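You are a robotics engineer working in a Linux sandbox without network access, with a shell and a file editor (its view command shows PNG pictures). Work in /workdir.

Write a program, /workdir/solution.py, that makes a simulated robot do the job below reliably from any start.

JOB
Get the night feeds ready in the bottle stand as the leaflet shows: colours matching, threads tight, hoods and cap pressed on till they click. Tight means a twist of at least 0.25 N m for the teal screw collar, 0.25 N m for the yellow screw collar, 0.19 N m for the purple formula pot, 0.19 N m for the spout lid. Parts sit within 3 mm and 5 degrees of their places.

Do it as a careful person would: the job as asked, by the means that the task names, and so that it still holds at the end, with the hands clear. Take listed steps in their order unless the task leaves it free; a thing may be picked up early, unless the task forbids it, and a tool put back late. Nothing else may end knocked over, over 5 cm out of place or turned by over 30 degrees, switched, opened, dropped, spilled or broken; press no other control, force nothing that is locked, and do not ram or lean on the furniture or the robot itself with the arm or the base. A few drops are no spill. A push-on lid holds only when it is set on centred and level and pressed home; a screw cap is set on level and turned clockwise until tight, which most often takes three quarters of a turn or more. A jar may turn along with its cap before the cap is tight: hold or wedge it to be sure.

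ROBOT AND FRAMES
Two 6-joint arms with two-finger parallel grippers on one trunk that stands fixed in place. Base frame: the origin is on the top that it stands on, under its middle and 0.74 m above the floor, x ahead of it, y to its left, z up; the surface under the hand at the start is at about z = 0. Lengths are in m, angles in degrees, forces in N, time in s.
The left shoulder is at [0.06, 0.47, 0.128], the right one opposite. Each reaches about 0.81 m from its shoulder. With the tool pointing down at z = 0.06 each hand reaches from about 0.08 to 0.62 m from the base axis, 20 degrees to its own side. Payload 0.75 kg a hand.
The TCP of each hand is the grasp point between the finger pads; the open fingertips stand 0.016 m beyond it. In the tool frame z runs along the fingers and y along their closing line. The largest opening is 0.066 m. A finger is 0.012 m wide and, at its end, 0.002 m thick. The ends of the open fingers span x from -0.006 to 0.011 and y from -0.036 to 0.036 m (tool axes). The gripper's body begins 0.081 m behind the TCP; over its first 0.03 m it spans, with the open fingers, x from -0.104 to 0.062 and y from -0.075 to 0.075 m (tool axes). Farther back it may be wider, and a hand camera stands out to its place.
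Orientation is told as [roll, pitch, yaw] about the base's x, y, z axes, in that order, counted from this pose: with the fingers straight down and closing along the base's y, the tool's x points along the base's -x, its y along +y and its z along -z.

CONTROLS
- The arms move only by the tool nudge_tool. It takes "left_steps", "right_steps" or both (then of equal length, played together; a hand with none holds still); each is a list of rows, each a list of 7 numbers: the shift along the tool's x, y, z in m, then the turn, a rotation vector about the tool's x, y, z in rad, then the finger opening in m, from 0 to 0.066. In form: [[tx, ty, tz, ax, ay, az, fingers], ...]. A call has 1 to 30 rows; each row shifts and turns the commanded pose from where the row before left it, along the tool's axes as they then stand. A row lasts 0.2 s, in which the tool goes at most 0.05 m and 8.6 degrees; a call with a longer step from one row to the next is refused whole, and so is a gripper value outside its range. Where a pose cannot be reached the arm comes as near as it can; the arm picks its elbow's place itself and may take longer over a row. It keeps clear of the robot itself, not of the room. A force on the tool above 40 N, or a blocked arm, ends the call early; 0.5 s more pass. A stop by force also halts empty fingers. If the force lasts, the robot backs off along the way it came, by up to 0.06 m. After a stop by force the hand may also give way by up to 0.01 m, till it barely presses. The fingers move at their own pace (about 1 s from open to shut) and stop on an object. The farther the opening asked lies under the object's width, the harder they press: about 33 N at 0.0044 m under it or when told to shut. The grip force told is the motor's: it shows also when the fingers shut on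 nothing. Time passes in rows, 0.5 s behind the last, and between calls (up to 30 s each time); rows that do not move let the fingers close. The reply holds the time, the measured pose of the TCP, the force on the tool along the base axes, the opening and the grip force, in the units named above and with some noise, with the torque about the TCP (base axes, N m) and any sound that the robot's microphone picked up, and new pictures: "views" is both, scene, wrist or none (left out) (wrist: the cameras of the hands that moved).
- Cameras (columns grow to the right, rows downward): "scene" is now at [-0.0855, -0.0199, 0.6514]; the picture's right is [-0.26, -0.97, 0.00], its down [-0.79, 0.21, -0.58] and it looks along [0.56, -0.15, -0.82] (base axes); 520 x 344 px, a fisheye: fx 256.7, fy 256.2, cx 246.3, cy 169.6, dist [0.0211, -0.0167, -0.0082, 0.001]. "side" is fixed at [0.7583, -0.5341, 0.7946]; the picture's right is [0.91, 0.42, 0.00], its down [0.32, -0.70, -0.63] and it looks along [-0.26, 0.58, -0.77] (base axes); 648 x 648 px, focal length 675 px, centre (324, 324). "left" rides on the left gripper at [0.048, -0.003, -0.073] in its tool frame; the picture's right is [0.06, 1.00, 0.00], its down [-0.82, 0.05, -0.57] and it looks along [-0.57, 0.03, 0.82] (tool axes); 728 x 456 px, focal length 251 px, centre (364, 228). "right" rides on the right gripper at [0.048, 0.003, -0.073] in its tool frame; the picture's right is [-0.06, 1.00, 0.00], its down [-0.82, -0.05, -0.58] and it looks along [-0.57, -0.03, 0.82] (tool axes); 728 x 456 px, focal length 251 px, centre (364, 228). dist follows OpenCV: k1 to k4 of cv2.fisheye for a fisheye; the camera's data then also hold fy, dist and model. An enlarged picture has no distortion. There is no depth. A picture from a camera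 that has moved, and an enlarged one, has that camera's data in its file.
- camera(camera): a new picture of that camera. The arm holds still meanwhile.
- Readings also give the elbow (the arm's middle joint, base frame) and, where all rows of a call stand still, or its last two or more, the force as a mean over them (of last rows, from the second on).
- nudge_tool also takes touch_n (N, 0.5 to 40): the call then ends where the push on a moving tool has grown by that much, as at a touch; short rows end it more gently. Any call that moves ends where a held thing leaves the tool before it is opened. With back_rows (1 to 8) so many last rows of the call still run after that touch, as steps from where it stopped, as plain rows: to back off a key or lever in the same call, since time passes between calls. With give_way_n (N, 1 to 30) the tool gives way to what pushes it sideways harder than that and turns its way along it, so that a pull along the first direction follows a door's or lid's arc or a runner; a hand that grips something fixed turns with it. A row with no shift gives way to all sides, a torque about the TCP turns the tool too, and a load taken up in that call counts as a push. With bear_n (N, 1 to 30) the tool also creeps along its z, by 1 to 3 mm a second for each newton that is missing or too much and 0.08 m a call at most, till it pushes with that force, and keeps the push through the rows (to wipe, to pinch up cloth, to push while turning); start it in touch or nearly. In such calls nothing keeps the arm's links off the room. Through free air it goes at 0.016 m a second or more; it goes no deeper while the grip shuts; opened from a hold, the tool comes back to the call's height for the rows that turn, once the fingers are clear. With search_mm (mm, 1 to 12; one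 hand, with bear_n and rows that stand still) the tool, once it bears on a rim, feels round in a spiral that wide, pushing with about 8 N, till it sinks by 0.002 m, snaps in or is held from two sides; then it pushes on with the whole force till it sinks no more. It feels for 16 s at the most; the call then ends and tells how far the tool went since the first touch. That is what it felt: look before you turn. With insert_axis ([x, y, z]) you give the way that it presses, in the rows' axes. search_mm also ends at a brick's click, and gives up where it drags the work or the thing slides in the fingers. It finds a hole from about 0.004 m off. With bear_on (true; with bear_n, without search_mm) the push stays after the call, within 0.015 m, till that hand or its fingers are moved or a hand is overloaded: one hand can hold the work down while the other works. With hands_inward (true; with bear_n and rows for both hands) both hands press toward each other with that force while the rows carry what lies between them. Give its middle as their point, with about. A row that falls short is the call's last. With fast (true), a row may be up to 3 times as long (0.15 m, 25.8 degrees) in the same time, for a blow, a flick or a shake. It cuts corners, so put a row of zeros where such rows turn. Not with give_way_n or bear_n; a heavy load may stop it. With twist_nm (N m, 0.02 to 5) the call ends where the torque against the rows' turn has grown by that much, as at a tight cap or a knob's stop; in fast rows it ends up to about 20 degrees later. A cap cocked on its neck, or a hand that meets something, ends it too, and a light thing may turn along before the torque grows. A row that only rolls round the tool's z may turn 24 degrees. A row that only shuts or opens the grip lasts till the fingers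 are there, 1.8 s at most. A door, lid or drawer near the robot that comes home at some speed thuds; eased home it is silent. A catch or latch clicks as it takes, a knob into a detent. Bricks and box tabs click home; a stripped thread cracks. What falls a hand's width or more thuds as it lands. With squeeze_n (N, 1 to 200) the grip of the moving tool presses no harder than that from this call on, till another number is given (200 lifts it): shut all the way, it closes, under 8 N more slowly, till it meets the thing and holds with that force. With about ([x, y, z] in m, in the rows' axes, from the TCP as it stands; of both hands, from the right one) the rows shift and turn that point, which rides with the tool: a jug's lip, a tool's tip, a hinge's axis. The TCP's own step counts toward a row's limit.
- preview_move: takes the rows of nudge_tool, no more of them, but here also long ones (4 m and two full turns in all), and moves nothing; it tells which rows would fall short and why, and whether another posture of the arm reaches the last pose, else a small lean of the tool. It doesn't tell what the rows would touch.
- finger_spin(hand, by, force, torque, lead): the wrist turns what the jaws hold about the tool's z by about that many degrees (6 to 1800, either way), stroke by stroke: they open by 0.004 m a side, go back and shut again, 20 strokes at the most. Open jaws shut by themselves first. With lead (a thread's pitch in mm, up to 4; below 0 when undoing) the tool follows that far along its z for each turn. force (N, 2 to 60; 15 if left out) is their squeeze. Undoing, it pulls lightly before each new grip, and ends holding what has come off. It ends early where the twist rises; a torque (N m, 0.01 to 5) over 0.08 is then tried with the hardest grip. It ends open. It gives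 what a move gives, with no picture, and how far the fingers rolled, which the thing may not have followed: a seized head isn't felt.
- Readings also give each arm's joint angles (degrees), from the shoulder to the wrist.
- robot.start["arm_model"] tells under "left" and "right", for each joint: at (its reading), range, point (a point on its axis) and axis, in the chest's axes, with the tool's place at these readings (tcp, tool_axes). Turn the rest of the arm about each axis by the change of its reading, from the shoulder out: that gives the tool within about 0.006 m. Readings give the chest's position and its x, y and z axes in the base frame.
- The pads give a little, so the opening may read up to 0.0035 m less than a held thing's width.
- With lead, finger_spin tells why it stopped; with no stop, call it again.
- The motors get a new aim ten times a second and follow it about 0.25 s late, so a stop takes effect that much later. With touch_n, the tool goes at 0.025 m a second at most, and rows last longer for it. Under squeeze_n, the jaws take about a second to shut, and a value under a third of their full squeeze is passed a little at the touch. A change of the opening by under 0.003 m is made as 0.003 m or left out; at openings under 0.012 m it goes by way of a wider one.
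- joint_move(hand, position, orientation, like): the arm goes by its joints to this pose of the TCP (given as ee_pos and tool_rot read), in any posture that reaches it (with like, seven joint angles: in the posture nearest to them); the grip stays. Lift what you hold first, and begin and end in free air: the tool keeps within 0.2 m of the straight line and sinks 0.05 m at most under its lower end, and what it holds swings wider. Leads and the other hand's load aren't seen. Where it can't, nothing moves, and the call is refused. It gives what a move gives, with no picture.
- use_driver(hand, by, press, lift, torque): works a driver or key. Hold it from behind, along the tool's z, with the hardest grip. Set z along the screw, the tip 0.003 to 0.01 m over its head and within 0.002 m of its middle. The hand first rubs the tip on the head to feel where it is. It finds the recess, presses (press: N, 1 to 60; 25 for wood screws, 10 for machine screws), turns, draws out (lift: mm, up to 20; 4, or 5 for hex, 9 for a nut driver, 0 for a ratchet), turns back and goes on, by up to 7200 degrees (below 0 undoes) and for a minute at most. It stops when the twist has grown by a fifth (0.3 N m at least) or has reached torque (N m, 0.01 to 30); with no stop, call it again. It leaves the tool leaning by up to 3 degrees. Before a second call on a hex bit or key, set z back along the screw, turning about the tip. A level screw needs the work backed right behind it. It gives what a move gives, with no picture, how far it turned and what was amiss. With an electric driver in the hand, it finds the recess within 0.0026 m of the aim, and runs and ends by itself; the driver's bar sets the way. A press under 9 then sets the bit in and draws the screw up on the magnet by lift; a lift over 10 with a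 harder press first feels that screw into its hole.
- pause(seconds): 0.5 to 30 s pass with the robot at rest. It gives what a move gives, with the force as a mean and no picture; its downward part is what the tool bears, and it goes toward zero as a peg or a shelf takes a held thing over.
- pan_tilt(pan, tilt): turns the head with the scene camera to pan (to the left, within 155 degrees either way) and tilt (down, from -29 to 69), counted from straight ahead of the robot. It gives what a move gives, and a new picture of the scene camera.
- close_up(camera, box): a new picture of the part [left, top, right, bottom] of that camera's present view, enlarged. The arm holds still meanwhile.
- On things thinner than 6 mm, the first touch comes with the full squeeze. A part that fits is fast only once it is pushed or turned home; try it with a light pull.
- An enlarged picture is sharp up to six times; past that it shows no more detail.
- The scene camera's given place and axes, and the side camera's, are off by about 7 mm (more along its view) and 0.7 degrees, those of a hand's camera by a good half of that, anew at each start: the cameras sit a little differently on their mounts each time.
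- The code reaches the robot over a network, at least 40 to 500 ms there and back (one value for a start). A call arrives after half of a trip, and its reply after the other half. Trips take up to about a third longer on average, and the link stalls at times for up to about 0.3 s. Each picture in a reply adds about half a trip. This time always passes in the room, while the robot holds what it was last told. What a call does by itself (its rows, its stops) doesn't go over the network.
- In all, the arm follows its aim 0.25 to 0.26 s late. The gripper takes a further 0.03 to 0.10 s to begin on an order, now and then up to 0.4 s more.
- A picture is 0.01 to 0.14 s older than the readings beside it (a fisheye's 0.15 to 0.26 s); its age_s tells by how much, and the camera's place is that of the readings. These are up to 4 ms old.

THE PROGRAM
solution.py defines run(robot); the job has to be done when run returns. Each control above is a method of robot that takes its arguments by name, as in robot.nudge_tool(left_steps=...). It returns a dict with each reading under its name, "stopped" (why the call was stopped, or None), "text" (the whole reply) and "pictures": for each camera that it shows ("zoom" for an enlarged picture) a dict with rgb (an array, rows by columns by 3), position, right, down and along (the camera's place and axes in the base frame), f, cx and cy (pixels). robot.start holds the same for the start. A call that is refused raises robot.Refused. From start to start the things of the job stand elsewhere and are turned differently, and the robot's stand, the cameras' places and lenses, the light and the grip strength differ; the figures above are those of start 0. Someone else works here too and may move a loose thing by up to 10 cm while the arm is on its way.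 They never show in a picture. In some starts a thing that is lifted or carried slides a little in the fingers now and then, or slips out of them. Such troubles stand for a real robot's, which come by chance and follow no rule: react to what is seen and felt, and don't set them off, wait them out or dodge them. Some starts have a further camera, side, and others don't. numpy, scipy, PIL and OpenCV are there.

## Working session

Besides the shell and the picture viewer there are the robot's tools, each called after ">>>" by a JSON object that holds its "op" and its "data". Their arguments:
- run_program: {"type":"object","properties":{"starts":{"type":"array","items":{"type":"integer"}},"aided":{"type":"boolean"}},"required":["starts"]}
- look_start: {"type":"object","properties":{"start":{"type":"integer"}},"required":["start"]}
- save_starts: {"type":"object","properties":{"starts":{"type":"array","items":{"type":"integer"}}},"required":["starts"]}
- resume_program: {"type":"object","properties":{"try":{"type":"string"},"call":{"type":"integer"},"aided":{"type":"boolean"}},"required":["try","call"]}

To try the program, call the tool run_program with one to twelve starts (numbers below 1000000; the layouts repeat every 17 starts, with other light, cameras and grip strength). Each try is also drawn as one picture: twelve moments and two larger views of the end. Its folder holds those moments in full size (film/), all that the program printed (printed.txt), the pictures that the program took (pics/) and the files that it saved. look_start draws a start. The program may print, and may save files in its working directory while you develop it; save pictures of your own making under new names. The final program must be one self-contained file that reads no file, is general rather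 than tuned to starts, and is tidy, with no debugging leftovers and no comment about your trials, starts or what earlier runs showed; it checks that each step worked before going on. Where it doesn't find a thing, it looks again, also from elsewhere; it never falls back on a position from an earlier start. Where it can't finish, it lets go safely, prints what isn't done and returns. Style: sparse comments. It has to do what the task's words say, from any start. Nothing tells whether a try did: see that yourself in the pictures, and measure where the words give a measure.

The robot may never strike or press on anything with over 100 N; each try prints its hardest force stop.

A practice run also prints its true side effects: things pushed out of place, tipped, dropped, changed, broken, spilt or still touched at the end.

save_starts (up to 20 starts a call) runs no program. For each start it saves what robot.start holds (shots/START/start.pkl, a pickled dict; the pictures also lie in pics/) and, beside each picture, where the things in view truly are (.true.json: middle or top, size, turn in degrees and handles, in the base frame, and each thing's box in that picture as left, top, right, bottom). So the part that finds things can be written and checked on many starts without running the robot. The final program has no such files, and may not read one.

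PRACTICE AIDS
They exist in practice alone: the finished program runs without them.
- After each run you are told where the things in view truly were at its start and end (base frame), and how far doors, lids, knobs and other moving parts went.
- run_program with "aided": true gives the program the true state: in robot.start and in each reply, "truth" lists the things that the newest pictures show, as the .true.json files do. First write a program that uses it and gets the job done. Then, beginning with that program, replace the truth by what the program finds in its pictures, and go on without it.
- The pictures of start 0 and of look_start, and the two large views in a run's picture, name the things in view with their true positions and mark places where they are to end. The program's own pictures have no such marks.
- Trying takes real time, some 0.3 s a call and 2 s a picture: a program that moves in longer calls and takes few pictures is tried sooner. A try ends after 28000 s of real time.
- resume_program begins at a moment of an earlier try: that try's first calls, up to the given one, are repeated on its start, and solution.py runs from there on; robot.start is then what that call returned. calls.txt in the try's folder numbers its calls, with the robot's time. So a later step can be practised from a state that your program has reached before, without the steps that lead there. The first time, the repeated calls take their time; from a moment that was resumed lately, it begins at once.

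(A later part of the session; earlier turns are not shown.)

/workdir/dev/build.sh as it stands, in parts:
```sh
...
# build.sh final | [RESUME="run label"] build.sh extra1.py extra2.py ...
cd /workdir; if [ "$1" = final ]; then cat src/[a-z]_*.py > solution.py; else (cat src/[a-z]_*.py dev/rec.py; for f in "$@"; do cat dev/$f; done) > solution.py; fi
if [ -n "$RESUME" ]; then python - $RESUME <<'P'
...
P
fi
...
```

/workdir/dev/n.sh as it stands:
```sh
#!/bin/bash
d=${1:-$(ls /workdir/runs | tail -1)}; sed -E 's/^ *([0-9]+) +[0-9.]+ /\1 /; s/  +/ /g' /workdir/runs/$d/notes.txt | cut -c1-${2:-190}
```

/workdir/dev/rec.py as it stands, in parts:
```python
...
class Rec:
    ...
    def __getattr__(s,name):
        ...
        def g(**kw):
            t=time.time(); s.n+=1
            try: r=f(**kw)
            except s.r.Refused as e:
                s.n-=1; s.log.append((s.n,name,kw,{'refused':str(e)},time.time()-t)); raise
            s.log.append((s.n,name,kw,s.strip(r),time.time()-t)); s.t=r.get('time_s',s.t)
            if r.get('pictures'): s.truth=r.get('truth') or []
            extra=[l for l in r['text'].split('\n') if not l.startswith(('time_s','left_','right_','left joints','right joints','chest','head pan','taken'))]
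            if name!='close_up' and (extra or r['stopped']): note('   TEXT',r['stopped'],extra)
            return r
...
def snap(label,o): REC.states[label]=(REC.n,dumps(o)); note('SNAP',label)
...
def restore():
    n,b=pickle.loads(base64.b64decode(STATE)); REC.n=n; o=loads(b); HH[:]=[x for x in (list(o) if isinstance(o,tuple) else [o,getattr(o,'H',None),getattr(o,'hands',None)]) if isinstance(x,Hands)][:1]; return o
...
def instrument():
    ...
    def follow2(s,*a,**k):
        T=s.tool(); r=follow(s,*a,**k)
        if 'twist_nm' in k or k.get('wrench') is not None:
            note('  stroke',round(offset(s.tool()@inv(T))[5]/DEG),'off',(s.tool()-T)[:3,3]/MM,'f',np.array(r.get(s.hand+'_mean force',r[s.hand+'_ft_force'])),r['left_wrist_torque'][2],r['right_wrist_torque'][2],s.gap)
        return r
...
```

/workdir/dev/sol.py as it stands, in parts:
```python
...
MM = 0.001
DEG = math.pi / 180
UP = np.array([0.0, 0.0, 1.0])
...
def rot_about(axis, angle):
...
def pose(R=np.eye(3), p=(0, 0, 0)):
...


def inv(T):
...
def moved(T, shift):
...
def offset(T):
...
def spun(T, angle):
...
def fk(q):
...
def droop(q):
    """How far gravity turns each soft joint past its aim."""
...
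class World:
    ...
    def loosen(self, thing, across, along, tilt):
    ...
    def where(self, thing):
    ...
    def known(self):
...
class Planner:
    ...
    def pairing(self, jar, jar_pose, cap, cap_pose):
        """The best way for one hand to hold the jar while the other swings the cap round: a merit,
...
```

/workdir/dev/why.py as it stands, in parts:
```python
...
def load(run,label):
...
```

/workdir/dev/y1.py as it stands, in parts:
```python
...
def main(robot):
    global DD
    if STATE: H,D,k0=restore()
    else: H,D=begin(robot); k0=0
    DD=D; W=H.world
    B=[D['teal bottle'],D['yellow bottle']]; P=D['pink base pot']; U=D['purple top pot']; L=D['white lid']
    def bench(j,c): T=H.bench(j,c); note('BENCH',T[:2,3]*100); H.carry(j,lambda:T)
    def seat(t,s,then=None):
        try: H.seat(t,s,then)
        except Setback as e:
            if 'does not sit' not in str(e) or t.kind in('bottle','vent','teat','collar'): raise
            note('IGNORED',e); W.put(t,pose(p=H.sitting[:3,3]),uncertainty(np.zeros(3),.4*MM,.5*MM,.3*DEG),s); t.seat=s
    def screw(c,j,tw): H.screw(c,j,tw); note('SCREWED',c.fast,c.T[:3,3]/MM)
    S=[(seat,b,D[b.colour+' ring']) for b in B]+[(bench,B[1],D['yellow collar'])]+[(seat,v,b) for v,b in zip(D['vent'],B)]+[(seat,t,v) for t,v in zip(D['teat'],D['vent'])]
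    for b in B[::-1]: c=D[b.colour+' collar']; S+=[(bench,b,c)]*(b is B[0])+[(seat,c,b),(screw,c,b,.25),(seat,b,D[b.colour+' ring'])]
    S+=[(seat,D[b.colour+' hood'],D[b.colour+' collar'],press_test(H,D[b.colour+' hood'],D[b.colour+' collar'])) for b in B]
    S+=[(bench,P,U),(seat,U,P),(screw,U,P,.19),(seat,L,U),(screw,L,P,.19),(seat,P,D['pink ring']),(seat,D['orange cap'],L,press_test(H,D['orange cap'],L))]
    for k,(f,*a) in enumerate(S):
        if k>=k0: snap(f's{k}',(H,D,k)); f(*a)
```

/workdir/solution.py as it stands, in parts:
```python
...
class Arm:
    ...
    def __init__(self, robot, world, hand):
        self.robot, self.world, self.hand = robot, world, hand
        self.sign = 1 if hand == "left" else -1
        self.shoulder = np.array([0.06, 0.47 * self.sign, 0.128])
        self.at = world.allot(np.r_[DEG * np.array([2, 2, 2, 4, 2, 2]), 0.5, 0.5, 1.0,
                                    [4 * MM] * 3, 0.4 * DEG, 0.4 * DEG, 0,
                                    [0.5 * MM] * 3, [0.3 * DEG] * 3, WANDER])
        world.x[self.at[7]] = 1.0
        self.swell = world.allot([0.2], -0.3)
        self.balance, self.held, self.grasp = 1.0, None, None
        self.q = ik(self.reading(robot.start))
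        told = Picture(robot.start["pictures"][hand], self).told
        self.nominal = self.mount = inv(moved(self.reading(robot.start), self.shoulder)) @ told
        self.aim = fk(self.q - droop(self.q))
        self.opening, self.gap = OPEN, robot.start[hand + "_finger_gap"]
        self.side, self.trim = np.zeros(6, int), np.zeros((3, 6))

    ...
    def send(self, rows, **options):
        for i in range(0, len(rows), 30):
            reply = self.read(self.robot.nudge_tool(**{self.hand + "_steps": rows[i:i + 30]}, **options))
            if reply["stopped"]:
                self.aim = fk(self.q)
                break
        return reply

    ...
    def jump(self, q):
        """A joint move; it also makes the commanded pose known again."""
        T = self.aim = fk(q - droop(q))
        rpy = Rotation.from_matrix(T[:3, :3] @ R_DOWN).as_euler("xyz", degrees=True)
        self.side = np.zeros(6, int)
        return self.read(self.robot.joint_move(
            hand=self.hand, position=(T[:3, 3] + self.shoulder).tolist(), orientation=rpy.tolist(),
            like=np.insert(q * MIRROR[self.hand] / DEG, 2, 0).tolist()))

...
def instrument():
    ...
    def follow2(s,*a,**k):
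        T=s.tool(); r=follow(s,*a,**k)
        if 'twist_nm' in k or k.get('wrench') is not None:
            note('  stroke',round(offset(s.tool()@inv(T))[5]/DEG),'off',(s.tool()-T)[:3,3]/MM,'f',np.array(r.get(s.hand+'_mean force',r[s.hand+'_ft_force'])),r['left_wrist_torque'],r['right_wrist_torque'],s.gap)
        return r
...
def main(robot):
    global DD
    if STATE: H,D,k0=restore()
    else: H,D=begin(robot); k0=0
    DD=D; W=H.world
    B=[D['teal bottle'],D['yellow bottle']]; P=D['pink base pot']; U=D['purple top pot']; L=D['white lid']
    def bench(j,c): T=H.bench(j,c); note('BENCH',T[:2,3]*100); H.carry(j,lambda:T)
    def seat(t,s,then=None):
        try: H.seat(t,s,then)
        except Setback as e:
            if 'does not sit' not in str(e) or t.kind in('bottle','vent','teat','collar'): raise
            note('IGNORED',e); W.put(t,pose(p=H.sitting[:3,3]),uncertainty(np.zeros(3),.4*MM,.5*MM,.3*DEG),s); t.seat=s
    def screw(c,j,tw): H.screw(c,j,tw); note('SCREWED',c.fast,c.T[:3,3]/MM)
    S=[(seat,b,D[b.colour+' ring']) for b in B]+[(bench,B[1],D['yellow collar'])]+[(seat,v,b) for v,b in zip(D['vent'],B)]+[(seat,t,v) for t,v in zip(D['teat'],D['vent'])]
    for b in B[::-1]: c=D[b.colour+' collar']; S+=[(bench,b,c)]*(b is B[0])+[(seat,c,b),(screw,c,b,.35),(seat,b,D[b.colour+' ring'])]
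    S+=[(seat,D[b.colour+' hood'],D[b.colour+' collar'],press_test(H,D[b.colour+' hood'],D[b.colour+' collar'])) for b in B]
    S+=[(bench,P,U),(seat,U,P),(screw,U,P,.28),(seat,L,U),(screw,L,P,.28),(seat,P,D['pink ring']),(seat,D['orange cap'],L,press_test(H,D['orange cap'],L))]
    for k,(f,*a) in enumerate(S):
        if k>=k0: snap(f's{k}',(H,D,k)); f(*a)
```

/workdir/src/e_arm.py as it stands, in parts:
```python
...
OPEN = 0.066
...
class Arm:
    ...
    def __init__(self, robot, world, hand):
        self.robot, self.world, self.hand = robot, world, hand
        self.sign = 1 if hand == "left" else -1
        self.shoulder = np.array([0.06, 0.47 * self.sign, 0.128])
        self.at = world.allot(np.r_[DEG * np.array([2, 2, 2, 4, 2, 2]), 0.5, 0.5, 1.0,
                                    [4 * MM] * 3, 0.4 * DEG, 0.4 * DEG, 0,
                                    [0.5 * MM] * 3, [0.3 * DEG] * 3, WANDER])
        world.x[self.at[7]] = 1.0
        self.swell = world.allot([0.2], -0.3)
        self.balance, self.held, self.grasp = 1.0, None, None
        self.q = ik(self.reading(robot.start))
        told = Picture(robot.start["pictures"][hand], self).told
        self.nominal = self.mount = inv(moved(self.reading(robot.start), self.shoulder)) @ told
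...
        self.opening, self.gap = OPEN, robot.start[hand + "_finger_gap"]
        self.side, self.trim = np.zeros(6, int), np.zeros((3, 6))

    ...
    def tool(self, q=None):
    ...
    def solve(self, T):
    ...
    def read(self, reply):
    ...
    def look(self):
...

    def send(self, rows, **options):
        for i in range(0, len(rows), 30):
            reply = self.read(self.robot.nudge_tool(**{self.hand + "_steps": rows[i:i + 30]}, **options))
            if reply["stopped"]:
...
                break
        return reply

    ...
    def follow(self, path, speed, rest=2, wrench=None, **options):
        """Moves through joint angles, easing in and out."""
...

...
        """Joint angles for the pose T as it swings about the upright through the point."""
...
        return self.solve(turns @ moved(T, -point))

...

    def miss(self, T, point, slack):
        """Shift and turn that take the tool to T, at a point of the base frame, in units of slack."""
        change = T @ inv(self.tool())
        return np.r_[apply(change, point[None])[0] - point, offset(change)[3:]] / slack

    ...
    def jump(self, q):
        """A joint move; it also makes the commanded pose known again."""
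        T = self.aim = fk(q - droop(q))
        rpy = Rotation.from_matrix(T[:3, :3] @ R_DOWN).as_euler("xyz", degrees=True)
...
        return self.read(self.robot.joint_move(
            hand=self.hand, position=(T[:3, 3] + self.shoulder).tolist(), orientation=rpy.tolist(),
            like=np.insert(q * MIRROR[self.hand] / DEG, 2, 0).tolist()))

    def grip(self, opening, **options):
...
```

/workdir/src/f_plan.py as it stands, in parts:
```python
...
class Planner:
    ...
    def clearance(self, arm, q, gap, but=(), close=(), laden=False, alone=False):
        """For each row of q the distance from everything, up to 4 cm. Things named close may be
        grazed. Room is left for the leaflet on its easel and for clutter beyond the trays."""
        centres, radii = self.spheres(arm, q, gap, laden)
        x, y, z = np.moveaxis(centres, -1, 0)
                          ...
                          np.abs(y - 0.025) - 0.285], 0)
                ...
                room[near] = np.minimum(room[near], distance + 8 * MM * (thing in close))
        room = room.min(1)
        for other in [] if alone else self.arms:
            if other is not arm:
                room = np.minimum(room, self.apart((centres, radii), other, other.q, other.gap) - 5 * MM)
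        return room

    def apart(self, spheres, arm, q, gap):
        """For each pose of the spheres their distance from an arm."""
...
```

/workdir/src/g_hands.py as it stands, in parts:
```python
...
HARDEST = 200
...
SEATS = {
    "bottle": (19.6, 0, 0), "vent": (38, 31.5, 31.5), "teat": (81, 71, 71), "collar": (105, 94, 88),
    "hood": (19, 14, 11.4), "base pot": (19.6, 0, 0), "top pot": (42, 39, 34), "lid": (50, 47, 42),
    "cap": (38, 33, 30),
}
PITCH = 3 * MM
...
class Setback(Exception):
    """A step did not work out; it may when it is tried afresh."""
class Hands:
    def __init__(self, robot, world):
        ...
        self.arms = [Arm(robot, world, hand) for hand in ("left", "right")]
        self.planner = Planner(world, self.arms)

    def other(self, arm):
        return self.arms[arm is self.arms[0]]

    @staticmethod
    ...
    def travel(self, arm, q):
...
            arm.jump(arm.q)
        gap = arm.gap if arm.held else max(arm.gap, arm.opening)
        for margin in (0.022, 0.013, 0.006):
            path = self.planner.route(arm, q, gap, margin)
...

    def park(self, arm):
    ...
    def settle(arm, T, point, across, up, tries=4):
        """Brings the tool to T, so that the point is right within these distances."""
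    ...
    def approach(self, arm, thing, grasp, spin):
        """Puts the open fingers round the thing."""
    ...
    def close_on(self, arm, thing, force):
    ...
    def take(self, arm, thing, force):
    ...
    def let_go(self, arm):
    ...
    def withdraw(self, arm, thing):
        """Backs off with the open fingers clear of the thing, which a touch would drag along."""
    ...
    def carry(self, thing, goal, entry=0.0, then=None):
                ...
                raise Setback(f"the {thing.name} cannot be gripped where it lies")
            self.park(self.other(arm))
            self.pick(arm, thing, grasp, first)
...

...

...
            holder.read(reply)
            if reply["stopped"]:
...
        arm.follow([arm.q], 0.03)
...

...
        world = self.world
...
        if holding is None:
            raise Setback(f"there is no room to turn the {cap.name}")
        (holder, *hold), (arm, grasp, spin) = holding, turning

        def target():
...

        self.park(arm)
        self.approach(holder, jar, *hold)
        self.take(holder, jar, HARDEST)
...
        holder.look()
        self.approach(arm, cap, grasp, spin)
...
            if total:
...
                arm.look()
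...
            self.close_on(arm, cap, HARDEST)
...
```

```bash
cd /workdir
python - <<'E'
p='src/e_arm.py'; s=open(p).read()
s=s.replace('''                self.aim = fk(self.q)
                break''','''                self.aim, self.adrift = fk(self.q - 0.6 * droop(self.q)), True
                break''')
s=s.replace("self.aim = fk(self.q - droop(self.q))\n        self.opening","self.aim, self.adrift = fk(self.q - droop(self.q)), True\n        self.opening")
s=s.replace('''        self.side = np.zeros(6, int)
        return self.read(self.robot.joint_move(''','''        self.side, self.adrift = np.zeros(6, int), False
        return self.read(self.robot.joint_move(''')
i=s.index('    def arc('); j=s.index('    def miss(')
s=s[:i]+'''    def arc(self, T, point, start, end, pitch=0.0):
        """Joint angles for the pose T as it swings about the upright through the point."""
        angles = np.linspace(start, end, 2 + int(abs(end - start) / (3 * DEG)))[1:]
        turns = pose(rot_about(2, angles), point + UP * pitch * angles[:, None] / math.tau)
        return self.solve(turns @ moved(T, -point))

    def twist(self, point):
        """The torque on the tool about the upright through the point."""
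        force, torque = self.reply[self.hand + "_ft_force"], self.reply[self.hand + "_wrist_torque"]
        return torque[2] + np.cross(self.tool()[:3, 3] - point, force)[2]

'''+s[j:]
open(p,'w').write(s)

p='src/g_hands.py'; s=open(p).read()
i=s.index('    def screw(')
s=s[:i]+'''    def wind(self, arm, holder, cap, swing, twist):
        """One stroke, in steps after which both hands feel the twist: its angle and the most felt."""
        start, axis = arm.tool(), self.world.where(cap)[:3, 3]
        angle, felt, strained = 0.0, 0.0, 0
        while angle < swing - DEG and felt < twist and strained < 5:
            step = min(15 * DEG if felt < 0.12 else 4 * DEG, swing - angle)
            reply = arm.follow(arm.arc(start, axis, -angle, -angle - step, PITCH), 0.1, rest=1,
                               wrench=np.r_[-4 * UP, 0, 0, 0])
            holder.read(reply)
            if reply["stopped"]:
                raise Setback(f"the fingers came off the {cap.name}")
            now = min(arm.twist(axis), -holder.twist(axis))
            angle, felt, strained = angle + step, max(felt, now), strained + (now > 0.2)
        arm.follow([arm.q], 0.03)
        return -offset(arm.tool() @ inv(start))[5], felt

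    def screw(self, cap, jar, tight):
        """One hand holds the jar; the other turns the cap, stroke by stroke, till it is tight."""
        world = self.world
        _, holding, turning, swing = self.planner.pairing(jar, world.where(jar), cap, world.where(cap))
        if holding is None:
            raise Setback(f"there is no room to turn the {cap.name}")
        (holder, *hold), (arm, grasp, spin) = holding, turning

        def target():
            return spun(pose(p=world.where(cap)[:3, 3]), spin) @ grasp.T

        self.park(arm)
        self.approach(holder, jar, *hold)
        self.take(holder, jar, HARDEST)
        holder.follow([holder.q], 0.03, wrench=np.r_[-3 * UP, 0, 0, 0])
        holder.look()
        self.approach(arm, cap, grasp, spin)
        total, felt = 0.0, 0.0
        while felt < tight + 0.13 and total < 1200 * DEG:
            if total:
                holder.read(arm.follow(arm.arc(target(), world.where(cap)[:3, 3], -turned, 0), 0.14))
                arm.look()
                self.settle(arm, target(), arm.tool()[:3, 3], 1.8 * MM, 1.6 * MM, 3)
            self.close_on(arm, cap, HARDEST)
            turned, felt = self.wind(arm, holder, cap, swing, tight + 0.13)
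            holder.read(arm.grip(OPEN))
            total += turned
            cap.T = pose(p=UP * max(cap.T[2, 3] - PITCH * turned / math.tau, MM * SEATS[cap.kind][2]))
            world.loosen(cap, 0, 0.7 * MM, 0)
        self.withdraw(arm, cap)
        self.let_go(holder)
        self.withdraw(holder, jar)
        cap.fast = felt >= tight + 0.13
'''
s=s.replace('''        gap = arm.gap if arm.held else max(arm.gap, arm.opening)
''','''        if arm.adrift:
            arm.jump(arm.q)
        gap = arm.gap if arm.held else max(arm.gap, arm.opening)
''')
open(p,'w').write(s)
s=open('dev/rec.py').read()
s=s.replace("""r['left_wrist_torque'],r['right_wrist_torque'],s.gap)""","""r['left_wrist_torque'][2],r['right_wrist_torque'][2],s.gap)""")
s=s.replace("def restore():","Arm.adrift=False\ndef restore():")
open('dev/rec.py','w').write(s)
s=open('dev/y1.py').read()
s=s.replace("(screw,c,b,.35)","(screw,c,b,.25)").replace(",.28)",",.19)")
open('dev/y1.py','w').write(s)
E
grep -A12 "PLAN teal bottle right 35 w54" runs/022_start15/notes.txt | grep -E "glide|trim" | cut -c1-120; RESUME="022_start0 s8" dev/build.sh xs.py y1.py
```

```text
 356  690.8   glide 27.7 left [5.3 -6.3 -0.8] f [-9.5 -7.7 -0.5]
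 358  693.1   trim [4.8 -5.4 -0.3] [-0.1 -0.3 -0.5] -> [1.9 -5.5 -3.0] [-0.4 0.1 -0.5] [-1  0  0 -1 -1 -1]
 359  694.6   trim [1.9 -5.5 -3.0] [-0.4 0.1 -0.5] -> [3.5 -3.7 -2.1] [0.3 -0.0 -0.8] [-1  0  0 -1  1 -1]
 360  696.7   glide 30.7 left [4.0 -6.3 0.1] f [-13.4 -11.5 -0.8]
 362  699.1   trim [3.4 -5.5 0.3] [-0.2 -0.4 -0.5] -> [4.1 -5.2 -3.2] [-0.5 -0.5 -1.5] [-1  0  0  1  1 -1]
 363  700.6   trim [4.1 -5.2 -3.2] [-0.5 -0.5 -1.5] -> [2.5 -3.3 -2.2] [0.2 -0.2 -1.3] [-1  0  1 -1 -1  1]
 364  702.1   trim [2.5 -3.3 -2.2] [0.2 -0.2 -1.3] -> [2.4 -3.2 -2.0] [0.2 -0.2 -1.1] [-1  0  1 -1 -1  1]
 365  703.7   trim [2.4 -3.2 -2.0] [0.2 -0.2 -1.1] -> [2.5 -3.1 -1.9] [0.2 -0.3 -1.2] [-1  0  1 -1 -1  1]
resume at call 213
1717 solution.py
```

```bash
cd /workdir && python - <<'E'
p='src/e_arm.py'; s=open(p).read()
s=s.replace('''                self.aim, self.adrift = fk(self.q - 0.6 * droop(self.q)), True
                break''','''                for arm in (self, self.other):
                    arm.read(reply)
                    arm.aim, arm.adrift = fk(arm.q - 0.6 * droop(arm.q)), True
                break''')
s=s.replace("self.balance, self.held, self.grasp = 1.0, None, None","self.balance, self.held, self.grasp, self.other = 1.0, None, None, None")
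s=s.replace('''    def send(self, rows, **options):
''','''    def send(self, rows, **options):
        """A stop resets the commanded poses, which are then only roughly known."""
''')
open(p,'w').write(s)
p='src/g_hands.py'; s=open(p).read()
s=s.replace('''        self.planner = Planner(world, self.arms)

    def other(self, arm):
        return self.arms[arm is self.arms[0]]
''','''        self.arms[0].other, self.arms[1].other = self.arms[::-1]
        self.planner = Planner(world, self.arms)
''').replace("self.other(arm)","arm.other")
open(p,'w').write(s)
p='src/f_plan.py'; s=open(p).read()
s=s.replace('''        room = room.min(1)
        for other in [] if alone else self.arms:
            if other is not arm:
                room = np.minimum(room, self.apart((centres, radii), other, other.q, other.gap) - 5 * MM)
        return room
''','''        if alone:
            return room.min(1)
        return np.minimum(room.min(1), self.apart((centres, radii), arm.other, arm.other.q, arm.other.gap) - 5 * MM)
''')
open(p,'w').write(s)
s=open('dev/y1.py').read()
s=s.replace("DD=D; W=H.world","DD=D; W=H.world; H.arms[0].other,H.arms[1].other=H.arms[::-1]")
open('dev/y1.py','w').write(s)
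E
RESUME="022_start0 s8" dev/build.sh xs.py y1.py
```

```text
resume at call 213
1716 solution.py
```

>>> {"op": "resume_program", "data": {"try": "022_start0", "call": 213, "aided": true}}

```text
start 0: the program ran to its end; ended at 1427 s after 578 calls; force stops 0; side effects: feed pot low is still touched; feed pot high is still touched; picture: runs/024_start0/film.png
truly, at the start (base frame, m): bottle stand middle [0.509, 0.038, 0.018], turned 88.0 degrees; teal feeding bottle middle [0.453, -0.326, 0.054], turned 90.0 degrees; vent tube middle [0.609, -0.247, 0.045], turned 0.0 degrees; silicone teat middle [0.531, -0.247, 0.024], turned 0.0 degrees; yellow feeding bottle middle [0.369, -0.22, 0.05], turned -65.0 degrees; vent tube middle [0.627, -0.145, 0.021], turned 16.0 degrees; silicone teat middle [0.458, -0.191, 0.024], turned -10.0 degrees; pink formula pot middle [0.57, -0.327, 0.025], turned 90.0 degrees; teal screw collar middle [0.606, 0.25, 0.014], turned 0.0 degrees; teal bottle hood middle [0.45, 0.25, 0.031], turned 0.0 degrees; yellow screw collar middle [0.606, 0.33, 0.014], turned 0.0 degrees; yellow bottle hood middle [0.45, 0.33, 0.031], turned 0.0 degrees; purple formula pot middle [0.458, 0.41, 0.029], turned 90.0 degrees; spout lid middle [0.567, 0.41, 0.023], turned 90.0 degrees; spout cap middle [0.528, 0.29, 0.012], turned 0.0 degrees; night feed leaflet middle [0.177, 0.04, 0.133], turned 87.0 degrees
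truly, at the end (base frame, m): bottle stand middle [0.509, 0.038, 0.018], turned 88.0 degrees; teal feeding bottle middle [0.507, -0.047, 0.062], turned 119.0 degrees; vent tube middle [0.507, -0.048, 0.084], turned 29.0 degrees; silicone teat middle [0.507, -0.047, 0.134], turned 63.0 degrees; yellow feeding bottle middle [0.512, 0.124, 0.062], turned -27.0 degrees; vent tube middle [0.511, 0.124, 0.084], turned 174.0 degrees; silicone teat middle [0.511, 0.124, 0.134], turned 22.0 degrees; pink formula pot middle [0.38, 0.026, 0.026], turned -169.0 degrees; teal screw collar middle [0.507, -0.047, 0.109], turned -62.0 degrees; teal bottle hood middle [0.507, -0.047, 0.138], turned -119.0 degrees; yellow screw collar middle [0.512, 0.124, 0.109], turned -27.0 degrees; yellow bottle hood middle [0.512, 0.124, 0.138], turned -54.0 degrees; purple formula pot middle [0.375, 0.018, 0.067], turned -7.0 degrees; spout lid middle [0.37, 0.009, 0.106], turned 119.0 degrees; spout cap middle [0.528, 0.29, 0.012], turned 0.0 degrees; silicone mat middle [0.509, 0.038, 0.002], turned 88.0 degrees
ap.name,np.round(r[0]),[(x[0].hand,round(x[1].angle/DEG),round(x[2]/DEG)) for x in r[1:3] if x],round(r[3]/DEG)); return screw(s,cap,jar,*a,**k)
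                                                                                                                                           ~~~~~^^^^^^^^^^^^^^^^^^
  File "solution.py", line 1565, in screw
    self.close_on(arm, cap, HARDEST)
    ~~~~~~~~~~~~~^^^^^^^^^^^^^^^^^^^
  File "solution.py", line 1391, in close_on
    raise Setback(f"the fingers did not close on the {thing.name}")
<run_path>.Setback: the fingers did not close on the white lid
```

```bash
cd /workdir && dev/n.sh "" 200 > dev/n.txt; grep -E "PLAN|SITS|SCREW|TEXT|SNAP|BENCH|PRESS|IGN" dev/n.txt | cut -c1-150; grep stroke dev/n.txt | awk '{printf "%s:%s/%s ", $1,$(NF-2),$(NF-1)} END{print ""}' | fold -w 200; tail -5 dev/n.txt
```

```text
213 SNAP s8
213 SCREW yellow collar 32.0 [('left', 60, 217), ('right', 35, 82)] 90
343 SCREWED True [-0.1 -0.1 87.8]
343 SNAP s9
343 PLAN yellow bottle left 35 w54 24.0
363 SITS yellow bottle [0.7 -0.5 0.4] 0.5
363 SNAP s10
363 BENCH [36.0 2.0]
363 PLAN teal bottle right 35 w54 23.0
383 SNAP s11
383 PLAN teal collar left 30 w55 20.0
407 SITS teal collar [0.3 -0.0 93.9] 0.4
407 SNAP s12
407 SCREW teal collar 33.0 [('right', 80, 68), ('left', 35, 307)] 112
534 SCREWED True [-0.0 0.1 88.0]
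534 SNAP s13
534 PLAN teal bottle right 35 w54 24.0
559 SITS teal bottle [-1.1 -0.2 -0.3] 0.4
559 SNAP s14
559 PLAN teal hood left 50 w56 13.0
580 SNAP press teal hood
583 PRESS 5 [0.7 1.1 12.3]
585 PRESS 10 [0.9 0.3 11.3]
586 TEXT None ['heard: snap']
587 PRESS 15 [0.3 0.5 11.1]
589 PRESS 20 [0.5 -1.0 10.2]
591 PRESS 25 [1.1 3.4 1.8]
593 PRESS 29 [2.8 6.9 -9.9]
598 SITS teal hood [2.7 10.1 -11.2] 2.7
598 IGNORED the teal hood does not sit on the teal collar
598 SNAP s15
598 PLAN yellow hood left 35 w56 22.0
616 SNAP press yellow hood
619 PRESS 5 [-0.2 -0.6 11.9]
621 PRESS 10 [-0.5 0.3 11.9]
623 PRESS 15 [-1.1 2.8 12.2]
624 TEXT None ['heard: snap']
625 PRESS 20 [-0.8 2.7 11.3]
627 PRESS 25 [-0.8 3.2 10.7]
629 PRESS 29 [-1.3 6.1 4.5]
634 SITS yellow hood [-0.3 0.4 11.0] 1.4
634 SNAP s16
634 BENCH [36.0 2.0]
634 PLAN pink base pot right 35 w54 19.0
661 SNAP s17
661 PLAN purple top pot left 25 w54 23.0
683 SITS purple top pot [-1.8 -1.1 37.8] 1.1
683 SNAP s18
683 SCREW purple top pot 27.0 [('left', 60, 158), ('right', 30, 0)] 68
707 TEXT stopped in row 17 (right hand): the arm was blocked (hand on the other arm); the commanded pose is now the measured one ['the right forearm l
709 TEXT None ['stops so far: 1']
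710 TEXT None ['stops so far: 1']
711 TEXT None ['stops so far: 1']
712 TEXT None ['stops so far: 1']
713 TEXT None ['stops so far: 1']
714 TEXT None ['stops so far: 1']
715 TEXT None ['stops so far: 1']
717 TEXT None ['stops so far: 1']
718 TEXT None ['stops so far: 1']
720 TEXT None ['stops so far: 1']
722 TEXT None ['stops so far: 1']
723 SCREWED True [-0.1 0.0 38.2]
723 SNAP s19
723 PLAN white lid left 30 w21 24.0
724 TEXT None ['stops so far: 1']
725 TEXT None ['stops so far: 1']
726 TEXT None ['stops so far: 1']
727 TEXT None ['stops so far: 1']
728 TEXT None ['stops so far: 1']
730 TEXT None ['stops so far: 1']
732 TEXT None ['stops so far: 1']
734 TEXT None ['stops so far: 1']
735 TEXT None ['stops so far: 1']
736 TEXT None ['stops so far: 1']
738 TEXT None ['stops so far: 1']
740 TEXT None ['stops so far: 1']
742 TEXT None ['stops so far: 1']
743 TEXT None ['stops so far: 1']
745 TEXT None ['stops so far: 1']
747 TEXT None ['stops so far: 1']
748 SITS white lid [-0.3 0.4 47.3] 0.9
748 SNAP s20
748 SCREW white lid 31.0 [('right', 60, 337), ('left', 40, 210)] 97
749 TEXT None ['stops so far: 1']
750 TEXT None ['stops so far: 1']
752 TEXT None ['stops so far: 1']
754 TEXT None ['stops so far: 1']
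755 TEXT None ['stops so far: 1']
757 TEXT None ['stops so far: 1']
758 TEXT None ['stops so far: 1']
759 TEXT None ['stops so far: 1']
760 TEXT None ['stops so far: 1']
762 TEXT None ['stops so far: 1']
764 TEXT None ['stops so far: 1']
766 TEXT None ['stops so far: 1']
768 TEXT None ['stops so far: 1']
769 TEXT None ['stops so far: 1']
770 TEXT None ['stops so far: 1']
771 TEXT None ['stops so far: 1']
772 TEXT None ['stops so far: 1']
773 TEXT None ['stops so far: 1']
774 TEXT None ['stops so far: 1']
775 TEXT None ['stops so far: 1']
776 TEXT None ['stops so far: 1']
777 TEXT None ['stops so far: 1']
778 TEXT None ['stops so far: 1']
779 TEXT None ['stops so far: 1']
780 TEXT None ['left hand out of reach, approached as far as the arm can: row 16 (row 16: joint 5 at its end (1 is at the shoulder); short by 0.002 m 
781 TEXT None ['stops so far: 1']
782 TEXT None ['left hand out of reach, approached as far as the arm can: row 15 (row 15: joint 5, 6 at its end (1 is at the shoulder); short by 0.002
783 TEXT None ['left hand out of reach, approached as far as the arm can: row 1 (row 1: joint 5 at its end (1 is at the shoulder); short by 0.005 m an
785 TEXT None ['left hand out of reach, approached as far as the arm can: row 1 (row 1: joint 5, 6 at its end (1 is at the shoulder); short by 0.007 m
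786 TEXT None ['stops so far: 1']
787 TEXT None ['left hand out of reach, approached as far as the arm can: row 1 (row 1: joint 5, 6 at its end (1 is at the shoulder); short by 0.003 m
788 TEXT None ['stops so far: 1']
789 TEXT None ['left hand out of reach, approached as far as the arm can: row 1 (row 1: joint 5, 6 at its end (1 is at the shoulder); short by 0.012 m
790 TEXT None ['stops so far: 1']
791 TEXT None ['stops so far: 1']
 def screw(c,j,tw): H.screw(c,j,tw); note('SCREWED',c.fast,c.T[:3,3]/MM)
 note('SCREW',cap.name,np.round(r[0]),[(x[0].hand,round(x[1].angle/DEG),round(x[2]/DEG)) for x in r[1:3] if x],round(r[3]/DEG)); return screw(s,cap,ja
223:0.05/0.0 236:0.03/0.12 237:0.01/0.13 238:-0.01/0.11 239:0.0/0.12 240:0.01/0.15 241:0.06/0.19 249:-0.09/0.14 250:-0.03/0.13 251:0.11/0.07 252:0.1/0.16 253:0.07/0.21 254:0.03/0.19 260:-0.18/0.1 261:
-0.11/0.14 262:-0.06/0.16 263:-0.03/0.18 264:0.05/0.18 265:0.07/0.18 274:-0.09/0.12 275:-0.13/0.14 276:-0.03/0.16 277:-0.04/0.18 278:0.01/0.16 279:-0.05/0.19 280:0.04/0.16 281:-0.06/0.15 282:0.05/0.16
 283:0.03/0.14 284:-0.02/0.21 285:0.06/0.19 286:0.03/0.17 287:0.0/0.17 288:-0.01/0.18 289:0.0/0.18 290:-0.02/0.18 296:-0.1/0.11 297:-0.06/0.13 298:0.0/0.19 299:0.09/0.17 300:0.06/0.21 301:0.06/0.2 307
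:-0.09/0.12 308:-0.08/0.14 309:-0.05/0.14 310:0.04/0.19 311:0.06/0.21 312:0.05/0.21 318:-0.11/0.13 319:-0.11/0.12 320:0.06/0.14 321:0.02/0.18 322:0.08/0.23 323:0.14/0.18 329:-0.09/0.12 330:-0.05/0.14 
331:-0.01/0.16 332:0.06/0.15 333:0.01/0.2 334:-0.54/0.83 419:0.01/-0.05 430:0.11/-0.04 431:0.16/-0.05 432:0.09/-0.06 433:0.12/0.06 434:0.12/0.09 435:0.15/0.07 436:0.19/0.12 437:0.2/0.1 447:0.16/-0.07 
448:0.19/0.04 449:0.15/0.03 450:0.18/0.06 451:0.2/0.0 452:0.2/-0.02 453:0.23/-0.07 454:-0.01/-0.13 461:0.14/0.05 462:0.17/0.02 463:0.2/0.01 464:0.18/0.05 465:0.15/0.09 466:0.22/-0.01 467:0.19/-0.01 46
8:0.06/-0.13 476:0.1/0.03 477:0.17/0.06 478:0.16/0.09 479:0.23/0.09 480:0.23/0.06 481:0.18/-0.03 482:0.01/-0.03 483:0.01/-0.12 490:0.13/0.02 491:0.16/0.0 492:0.19/0.06 493:0.18/0.07 494:0.2/0.08 495:0
.18/-0.04 496:0.16/-0.02 497:0.18/-0.06 503:0.14/0.01 504:0.17/-0.02 505:0.18/0.04 506:0.21/0.02 507:0.24/0.02 508:0.23/-0.01 509:0.18/-0.05 510:0.0/-0.16 518:0.12/0.02 519:0.18/0.01 520:0.19/-0.04 52
1:0.18/0.07 522:0.17/0.1 523:0.56/-0.3 524:0.51/-0.28 525:0.76/-0.47 582:0.0/0.0 584:-0.01/0.05 586:-0.07/0.03 588:0.04/-0.02 590:0.08/0.04 592:0.03/0.0 618:-0.11/0.05 620:-0.09/0.02 622:0.11/0.01 624
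:0.12/0.0 626:-0.1/0.07 628:-0.05/0.02 691:-0.07/0.08 700:-0.02/0.17 701:-0.07/0.18 702:-0.05/0.1 703:-0.08/0.13 704:-0.08/0.14 713:-2.48/2.78 760:-0.09/-0.14 770:0.1/-0.08 771:0.15/-0.04 772:0.19/-0.
05 773:0.17/-0.01 774:0.24/0.06 775:0.21/0.08 776:0.19/-0.01 
 ~~~~~~~~~~~~~^^^^^^^^^^^^^^^^^^^
 File "solution.py", line 1391, in close_on
 raise Setback(f"the fingers did not close on the {thing.name}")
<run_path>.Setback: the fingers did not close on the white lid
```

```bash
cd /workdir && sed -i "s/'head pan','taken'/'head pan','taken','stops so far'/" dev/rec.py && dev/n.sh 024_start0 420 | grep -v "stops so far: 1'\]$" | awk '$1>=683 && $1<=723' | cut -c1-420; dev/n.sh 024_start0 300 | grep -v "\['stops so far: 1'\]$" | awk '$1>=768 && $1<=783'
```

```text
683 look pot s0.65/171 t0.6 true[364, 24, 63] err[-0.9 -7.6 -0.6] T0 y37 | pot s0.79/75 t1.1 true[364, 24, 21] err[-2.0 -6.3 -0.5] T0 y-165 MISSED teal hood
683 SITS purple top pot [-1.8 -1.1 37.8] 1.1
683 SNAP s18
683 SCREW purple top pot 27.0 [('left', 60, 158), ('right', 30, 0)] 68
685 look pot s0.84/98 t0.9 true[364, 24, 63] err[-1.7 -7.6 0.1] T0 y37 | pot s0.83/137 t0.9 true[364, 24, 21] err[-2.2 -6.4 -0.1] T0 y-165 MISSED teal hood
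686 glide 29.3 left [-0.2 -0.5 1.6] f [-6.2 5.4 2.6]
687 look pot s0.79/118 t1.0 true[364, 24, 63] err[-1.9 -7.5 0.1] T0 y37 | pot s0.83/189 t1.0 true[364, 24, 21] err[-2.2 -6.5 0.1] T0 y-165 MISSED teal hood
688 glide 29.8 left [-0.9 -0.5 1.2] f [-5.8 6.2 2.6]
689 look pot s0.61/138 t1.0 true[364, 24, 63] err[-2.1 -7.5 0.1] T0 y37 | pot s0.79/168 t1.0 true[364, 24, 21] err[-2.2 -6.5 0.1] T0 y-165 MISSED teal hood
690 grip 0.0 {'squeeze_n': 200} 0.0522 33.1
691 stroke -1 off [0.0 -0.6 0.1] f [-5.7 5.8 8.1] -0.07 0.08 0.0522
692 look pot s0.55/135 t0.3 true[365, 23, 63] err[-1.1 -7.9 1.6] T0 y36 | pot s0.77/132 t0.3 true[365, 23, 21] err[-1.6 -6.5 0.9] T0 y-166 MISSED teal hood
694 look pot s0.70/157 t0.4 true[365, 22, 63] err[-1.2 -7.1 1.5] T1 y36 | pot s0.79/53 t0.4 true[366, 22, 21] err[-2.6 -5.6 0.8] T1 y-166 MISSED teal hood
695 glide 30.6 left [-0.7 0.1 1.7] f [1.6 0.9 3.9]
696 look pot s0.69/194 t0.5 true[365, 22, 63] err[-1.2 -7.0 1.3] T1 y36 | pot s0.75/63 t0.4 true[366, 22, 21] err[-2.5 -5.5 0.7] T1 y-166 MISSED teal hood
697 glide 29.4 left [-0.4 -1.4 -0.3] f [-7.9 -10.5 -0.2]
698 look pot s0.66/233 t0.5 true[365, 22, 63] err[-1.2 -6.9 1.3] T1 y36 | pot s0.76/83 t0.4 true[366, 22, 21] err[-2.5 -5.5 0.6] T1 y-166 MISSED teal hood
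699 grip 0.0 {'squeeze_n': 200} 0.0522 32.7
700 stroke -14 off [-1.0 -0.5 -0.0] f [7.7 10.2 2.7] -0.02 0.17 0.0522
701 stroke -15 off [-0.3 -0.1 -0.2] f [6.6 10.2 2.4] -0.07 0.18 0.0522
702 stroke -15 off [-0.4 -0.1 -0.2] f [4.0 7.2 -0.2] -0.05 0.1 0.0522
703 stroke -15 off [-0.2 -0.0 -0.0] f [-3.7 -8.1 1.9] -0.08 0.13 0.0522
704 stroke -8 off [-0.5 0.3 -0.0] f [-3.6 -8.3 3.1] -0.08 0.14 0.0522
706 grip 0.066 {} 0.0659 0.1
707 TEXT stopped in row 17 (right hand): the arm was blocked (hand on the other arm); the commanded pose is now the measured one ['the right forearm leant on something, up to 19 N', 'stops so far: 1', 'stopped in row 17 (right hand): the arm was blocked (hand on the other arm); the commanded pose is now the measured one']
708 look pot s0.50/107 t1.6 true[378, 29, 63] err[-1.4 -6.2 -0.6] T0 y-23 | pot UNSEEN s0.42/101 t1.7 true[378, 29, 21] err[-2.7 -5.9 -0.7] T0 y-164 MISSED teal hood
709 trim [45.3 1.8 0.9] [1.0 -5.4 33.7] -> [10.1 -4.1 -3.9] [3.5 -1.2 15.2] [-1 -1 1 -1 -1 -1]
710 trim [10.1 -4.1 -3.9] [3.5 -1.2 15.2] -> [6.6 -1.7 -2.1] [1.7 -1.9 10.1] [-1 -1 1 1 -1 -1]
711 trim [6.6 -1.7 -2.1] [1.7 -1.9 10.1] -> [1.2 -0.9 -3.2] [0.5 -0.9 4.8] [-1 -1 1 -1 -1 -1]
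712 grip 0.0 {'squeeze_n': 200} 0.0515 32.5
713 stroke -11 off [-3.8 5.1 2.7] f [-8.4 -24.9 -1.7] -2.48 2.78 0.0511
715 grip 0.066 {} 0.0655 0.1
716 look pot UNSEEN s0.44/206 t2.8 true[385, 35, 65] err[2.7 -3.3 -3.3] T5 y-27 | pot UNSEEN s0.41/101 t2.8 true[388, 35, 23] err[-2.4 -3.2 -3.3] T5 y-169 MISSED teal hood
717 trim [1.6 5.8 -0.2] [0.0 0.0 0.0] -> [0.1 1.3 3.1] [-0.5 -0.4 -2.4] [ 0 0 0 1 -1 -1]
718 glide 62.9 left [-1.6 14.7 -3.2] f [1.9 3.7 -4.5]
719 look pot UNSEEN s0.49/158 t2.8 true[378, 27, 71] err[9.6 4.7 -9.3] T6 y-29 | pot UNSEEN s0.41/74 t2.8 true[382, 27, 29] err[3.6 4.8 -9.3] T6 y-170 MISSED yellow ring teal hood
720 grip 0.066 {} 0.0659 0.0
721 look pot UNSEEN s0.10/127 t1.7 true[382, 27, 63] err[-2.8 -5.0 -0.1] T0 y-28 | pot s0.71/128 t1.7 true[382, 27, 21] err[-2.7 -6.3 -0.2] T0 y-170 MISSED yellow ring teal hood purple top pot
722 glide 60.0 left [-3.3 -0.1 -4.9] f [6.5 -5.2 -4.9]
723 look pot s0.76/97 t0.1 true[382, 27, 63] err[-2.7 -7.8 -0.1] T0 y-28 | pot s0.82/128 t0.2 true[382, 27, 21] err[-2.8 -7.8 -0.3] T0 y-170 MISSED yellow ring teal hood
723 SCREWED True [-0.1 0.0 38.2]
723 SNAP s19
723 PLAN white lid left 30 w21 24.0
768 trim [1.8 -0.6 1.7] [-0.1 -0.3 0.2] -> [0.4 0.8 -0.1] [0.3 0.3 0.1] [ 0 0 0 1 -1 -1]
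769 grip 0.0 {'squeeze_n': 200} 0.0518 32.5
770 stroke -15 off [-0.7 1.7 -0.3] f [6.0 -10.4 1.3] 0.1 -0.08 0.0518
771 stroke -16 off [0.6 0.2 -0.2] f [-6.1 5.7 5.5] 0.15 -0.04 0.0518
772 stroke -15 off [0.5 0.6 0.1] f [-5.2 3.3 6.4] 0.19 -0.05 0.0518
773 stroke -15 off [0.9 -0.4 0.1] f [-6.2 3.6 6.5] 0.17 -0.01 0.0518
774 stroke -15 off [0.6 -0.5 -0.1] f [-7.6 4.4 7.9] 0.24 0.06 0.0518
775 stroke -15 off [1.3 -0.4 -0.2] f [-10.0 4.3 6.8] 0.21 0.08 0.0518
776 stroke -7 off [0.6 -0.2 -0.2] f [-9.1 6.4 8.0] 0.19 -0.01 0.0518
778 grip 0.066 {} 0.0659 0.1
780 TEXT None ['left hand out of reach, approached as far as the arm can: row 16 (row 16: joint 5 at its end (1 is at the shoulder); short by 0.002 m and 7.0 degrees)', 'stops so far: 1']
782 TEXT None ['left hand out of reach, approached as far as the arm can: row 15 (row 15: joint 5, 6 at its end (1 is at the shoulder); short by 0.002 m and 5.0 degrees)', 'stops so far: 1']
783 TEXT None ['left hand out of reach, approached as far as the arm can: row 1 (row 1: joint 5 at its end (1 is at the shoulder); short by 0.005 m and 3.0 degrees)', 'stops so far: 1']
```

View /workdir/runs/024_start0/film.png

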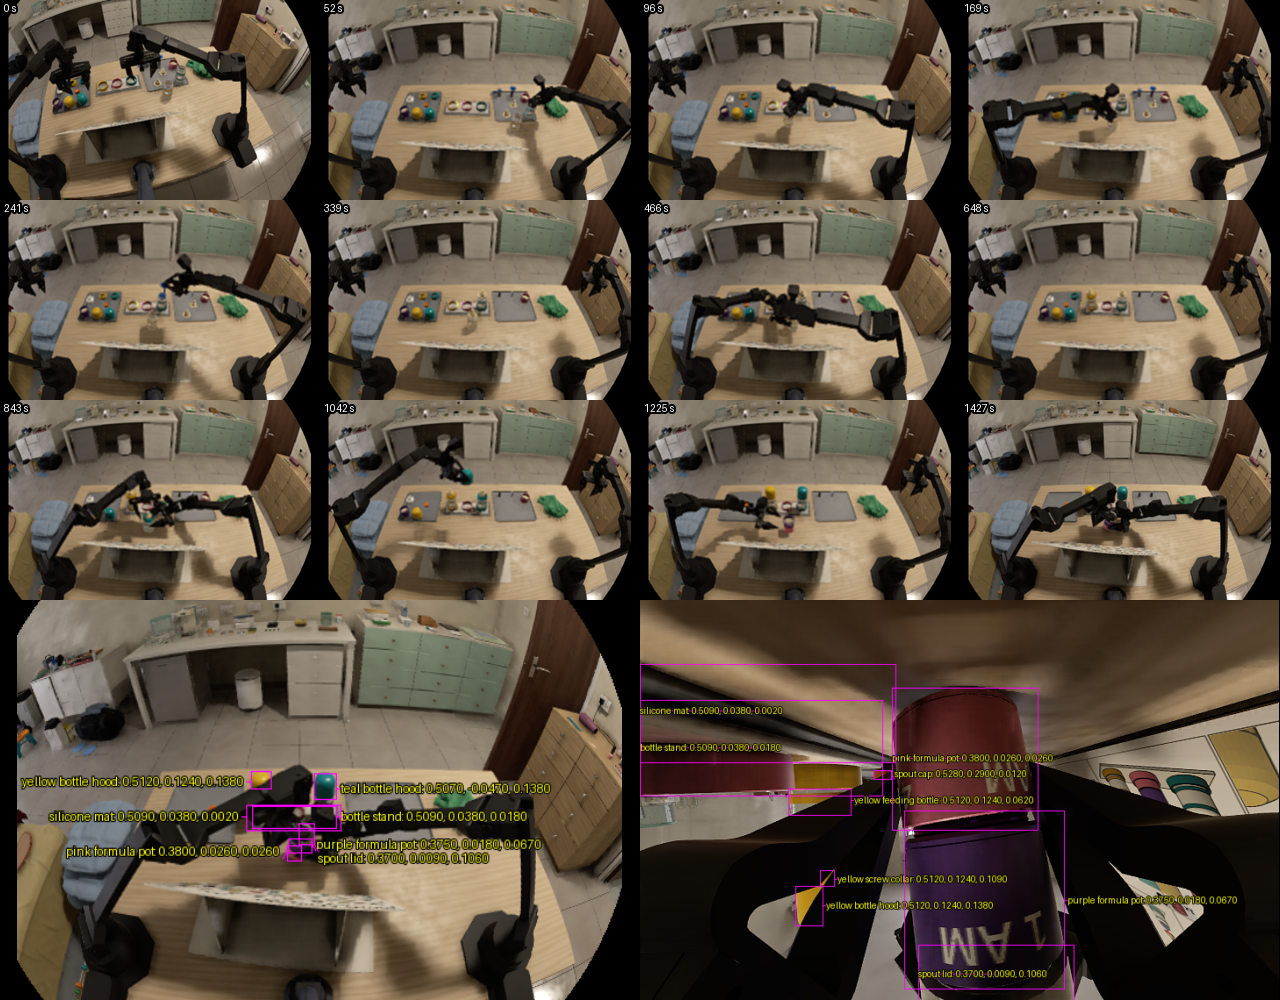

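```bash
cd /workdir
cd dev && python - <<'E'
import pickle
log=pickle.load(open('/workdir/runs/024_start0/log.pkl','rb'))
for l in log:
    if l[0] in (586,707): print({k:v for k,v in l[3].items() if not k.startswith(('left','right','chest','pictures','truth','text','head'))}); print(l[3]['text'][-200:])
E
cd ..; for r in 022_start15 022_start0 024_start0; do grep -B2 -E "grip 0\.0[2-6][0-9]* \{\}" runs/$r/notes.txt | grep glide | sed -E 's/.*left (\[[^]]*\]).*/\1/' | tr '\n' ' '; echo; done; cat runs/02[24]_start*/notes.txt | grep " look " | grep -oE "(look|\|) [a-z]+ (UNSEEN )?s[0-9.]+" | sed -E 's/ s[0-9.]+//' | sort | uniq -c | tr '\n' ';'
```

```text
{'stopped': None, 'time_s': 1064.0, 'heard': 'snap'}
allow a turn about the tool's z of: [130.0, -220.0]
chest position: [0.0, -0.0002, 0.128]
chest axes: [[1.0, 0.0, 0.0002], [0.0, 1.0, 0.0], [-0.0002, 0.0, 1.0]]
head pan, tilt: [0.0, 45.0]
heard: snap
{'stopped': 'stopped in row 17 (right hand): the arm was blocked (hand on the other arm); the commanded pose is now the measured one', 'time_s': 1263.7, 'the right forearm leant on something, up to 19 N': '', 'stops so far': 1, 'stopped in row 17 (right hand)': 'the arm was blocked (hand on the other arm); the commanded pose is now the measured one'}
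], [0.0, 1.0, 0.0], [0.0, 0.0, 1.0]]
head pan, tilt: [0.0, 45.0]
stops so far: 1
stopped in row 17 (right hand): the arm was blocked (hand on the other arm); the commanded pose is now the measured one
[-1.5 -0.6 -2.4] [-1.2 -1.3 -2.3] [0.2 0.5 -1.7] [-0.2 -0.3 -2.4] [-1.2 -0.4 -3.0] [-0.8 -0.1 -2.8] [-0.8 0.3 -0.6] [0.2 0.1 -0.0] [0.1 1.9 -2.0] [1.1 1.9 -11.5] [-0.2 0.2 -6.8] [4.5 -4.0 -2.1] [-3.6 4.0 -11.5] 
[-2.0 -1.1 -2.5] [-0.4 -0.3 -2.2] [-0.4 -0.9 -1.8] [-1.4 1.0 -3.1] [0.1 0.4 -2.1] [-0.4 -0.4 -3.2] [1.0 1.6 -6.0] [0.5 -0.7 -2.2] [0.5 1.0 -2.5] 
[-0.4 -1.6 0.3] [-1.4 0.3 -2.5] [-1.4 -0.4 -2.4] [-0.2 -0.1 -2.1] [5.1 4.7 -11.8] [0.4 0.1 -2.0] [-1.7 0.6 -1.7] [-0.6 -0.1 -0.6] 
    117 look bottle;    103 look collar;      2 look collar UNSEEN;     27 look hood;      3 look hood UNSEEN;     16 look lid;      1 look lid UNSEEN;     27 look pot;      3 look pot UNSEEN;     36 look teat;     36 look vent;     87 | bottle;     18 | bottle UNSEEN;     17 | collar;     13 | collar UNSEEN;     26 | pot;     12 | pot UNSEEN;     58 | ring;     23 | ring UNSEEN;     20 | teat;     16 | teat UNSEEN;     14 | vent;     22 | vent UNSEEN;
```

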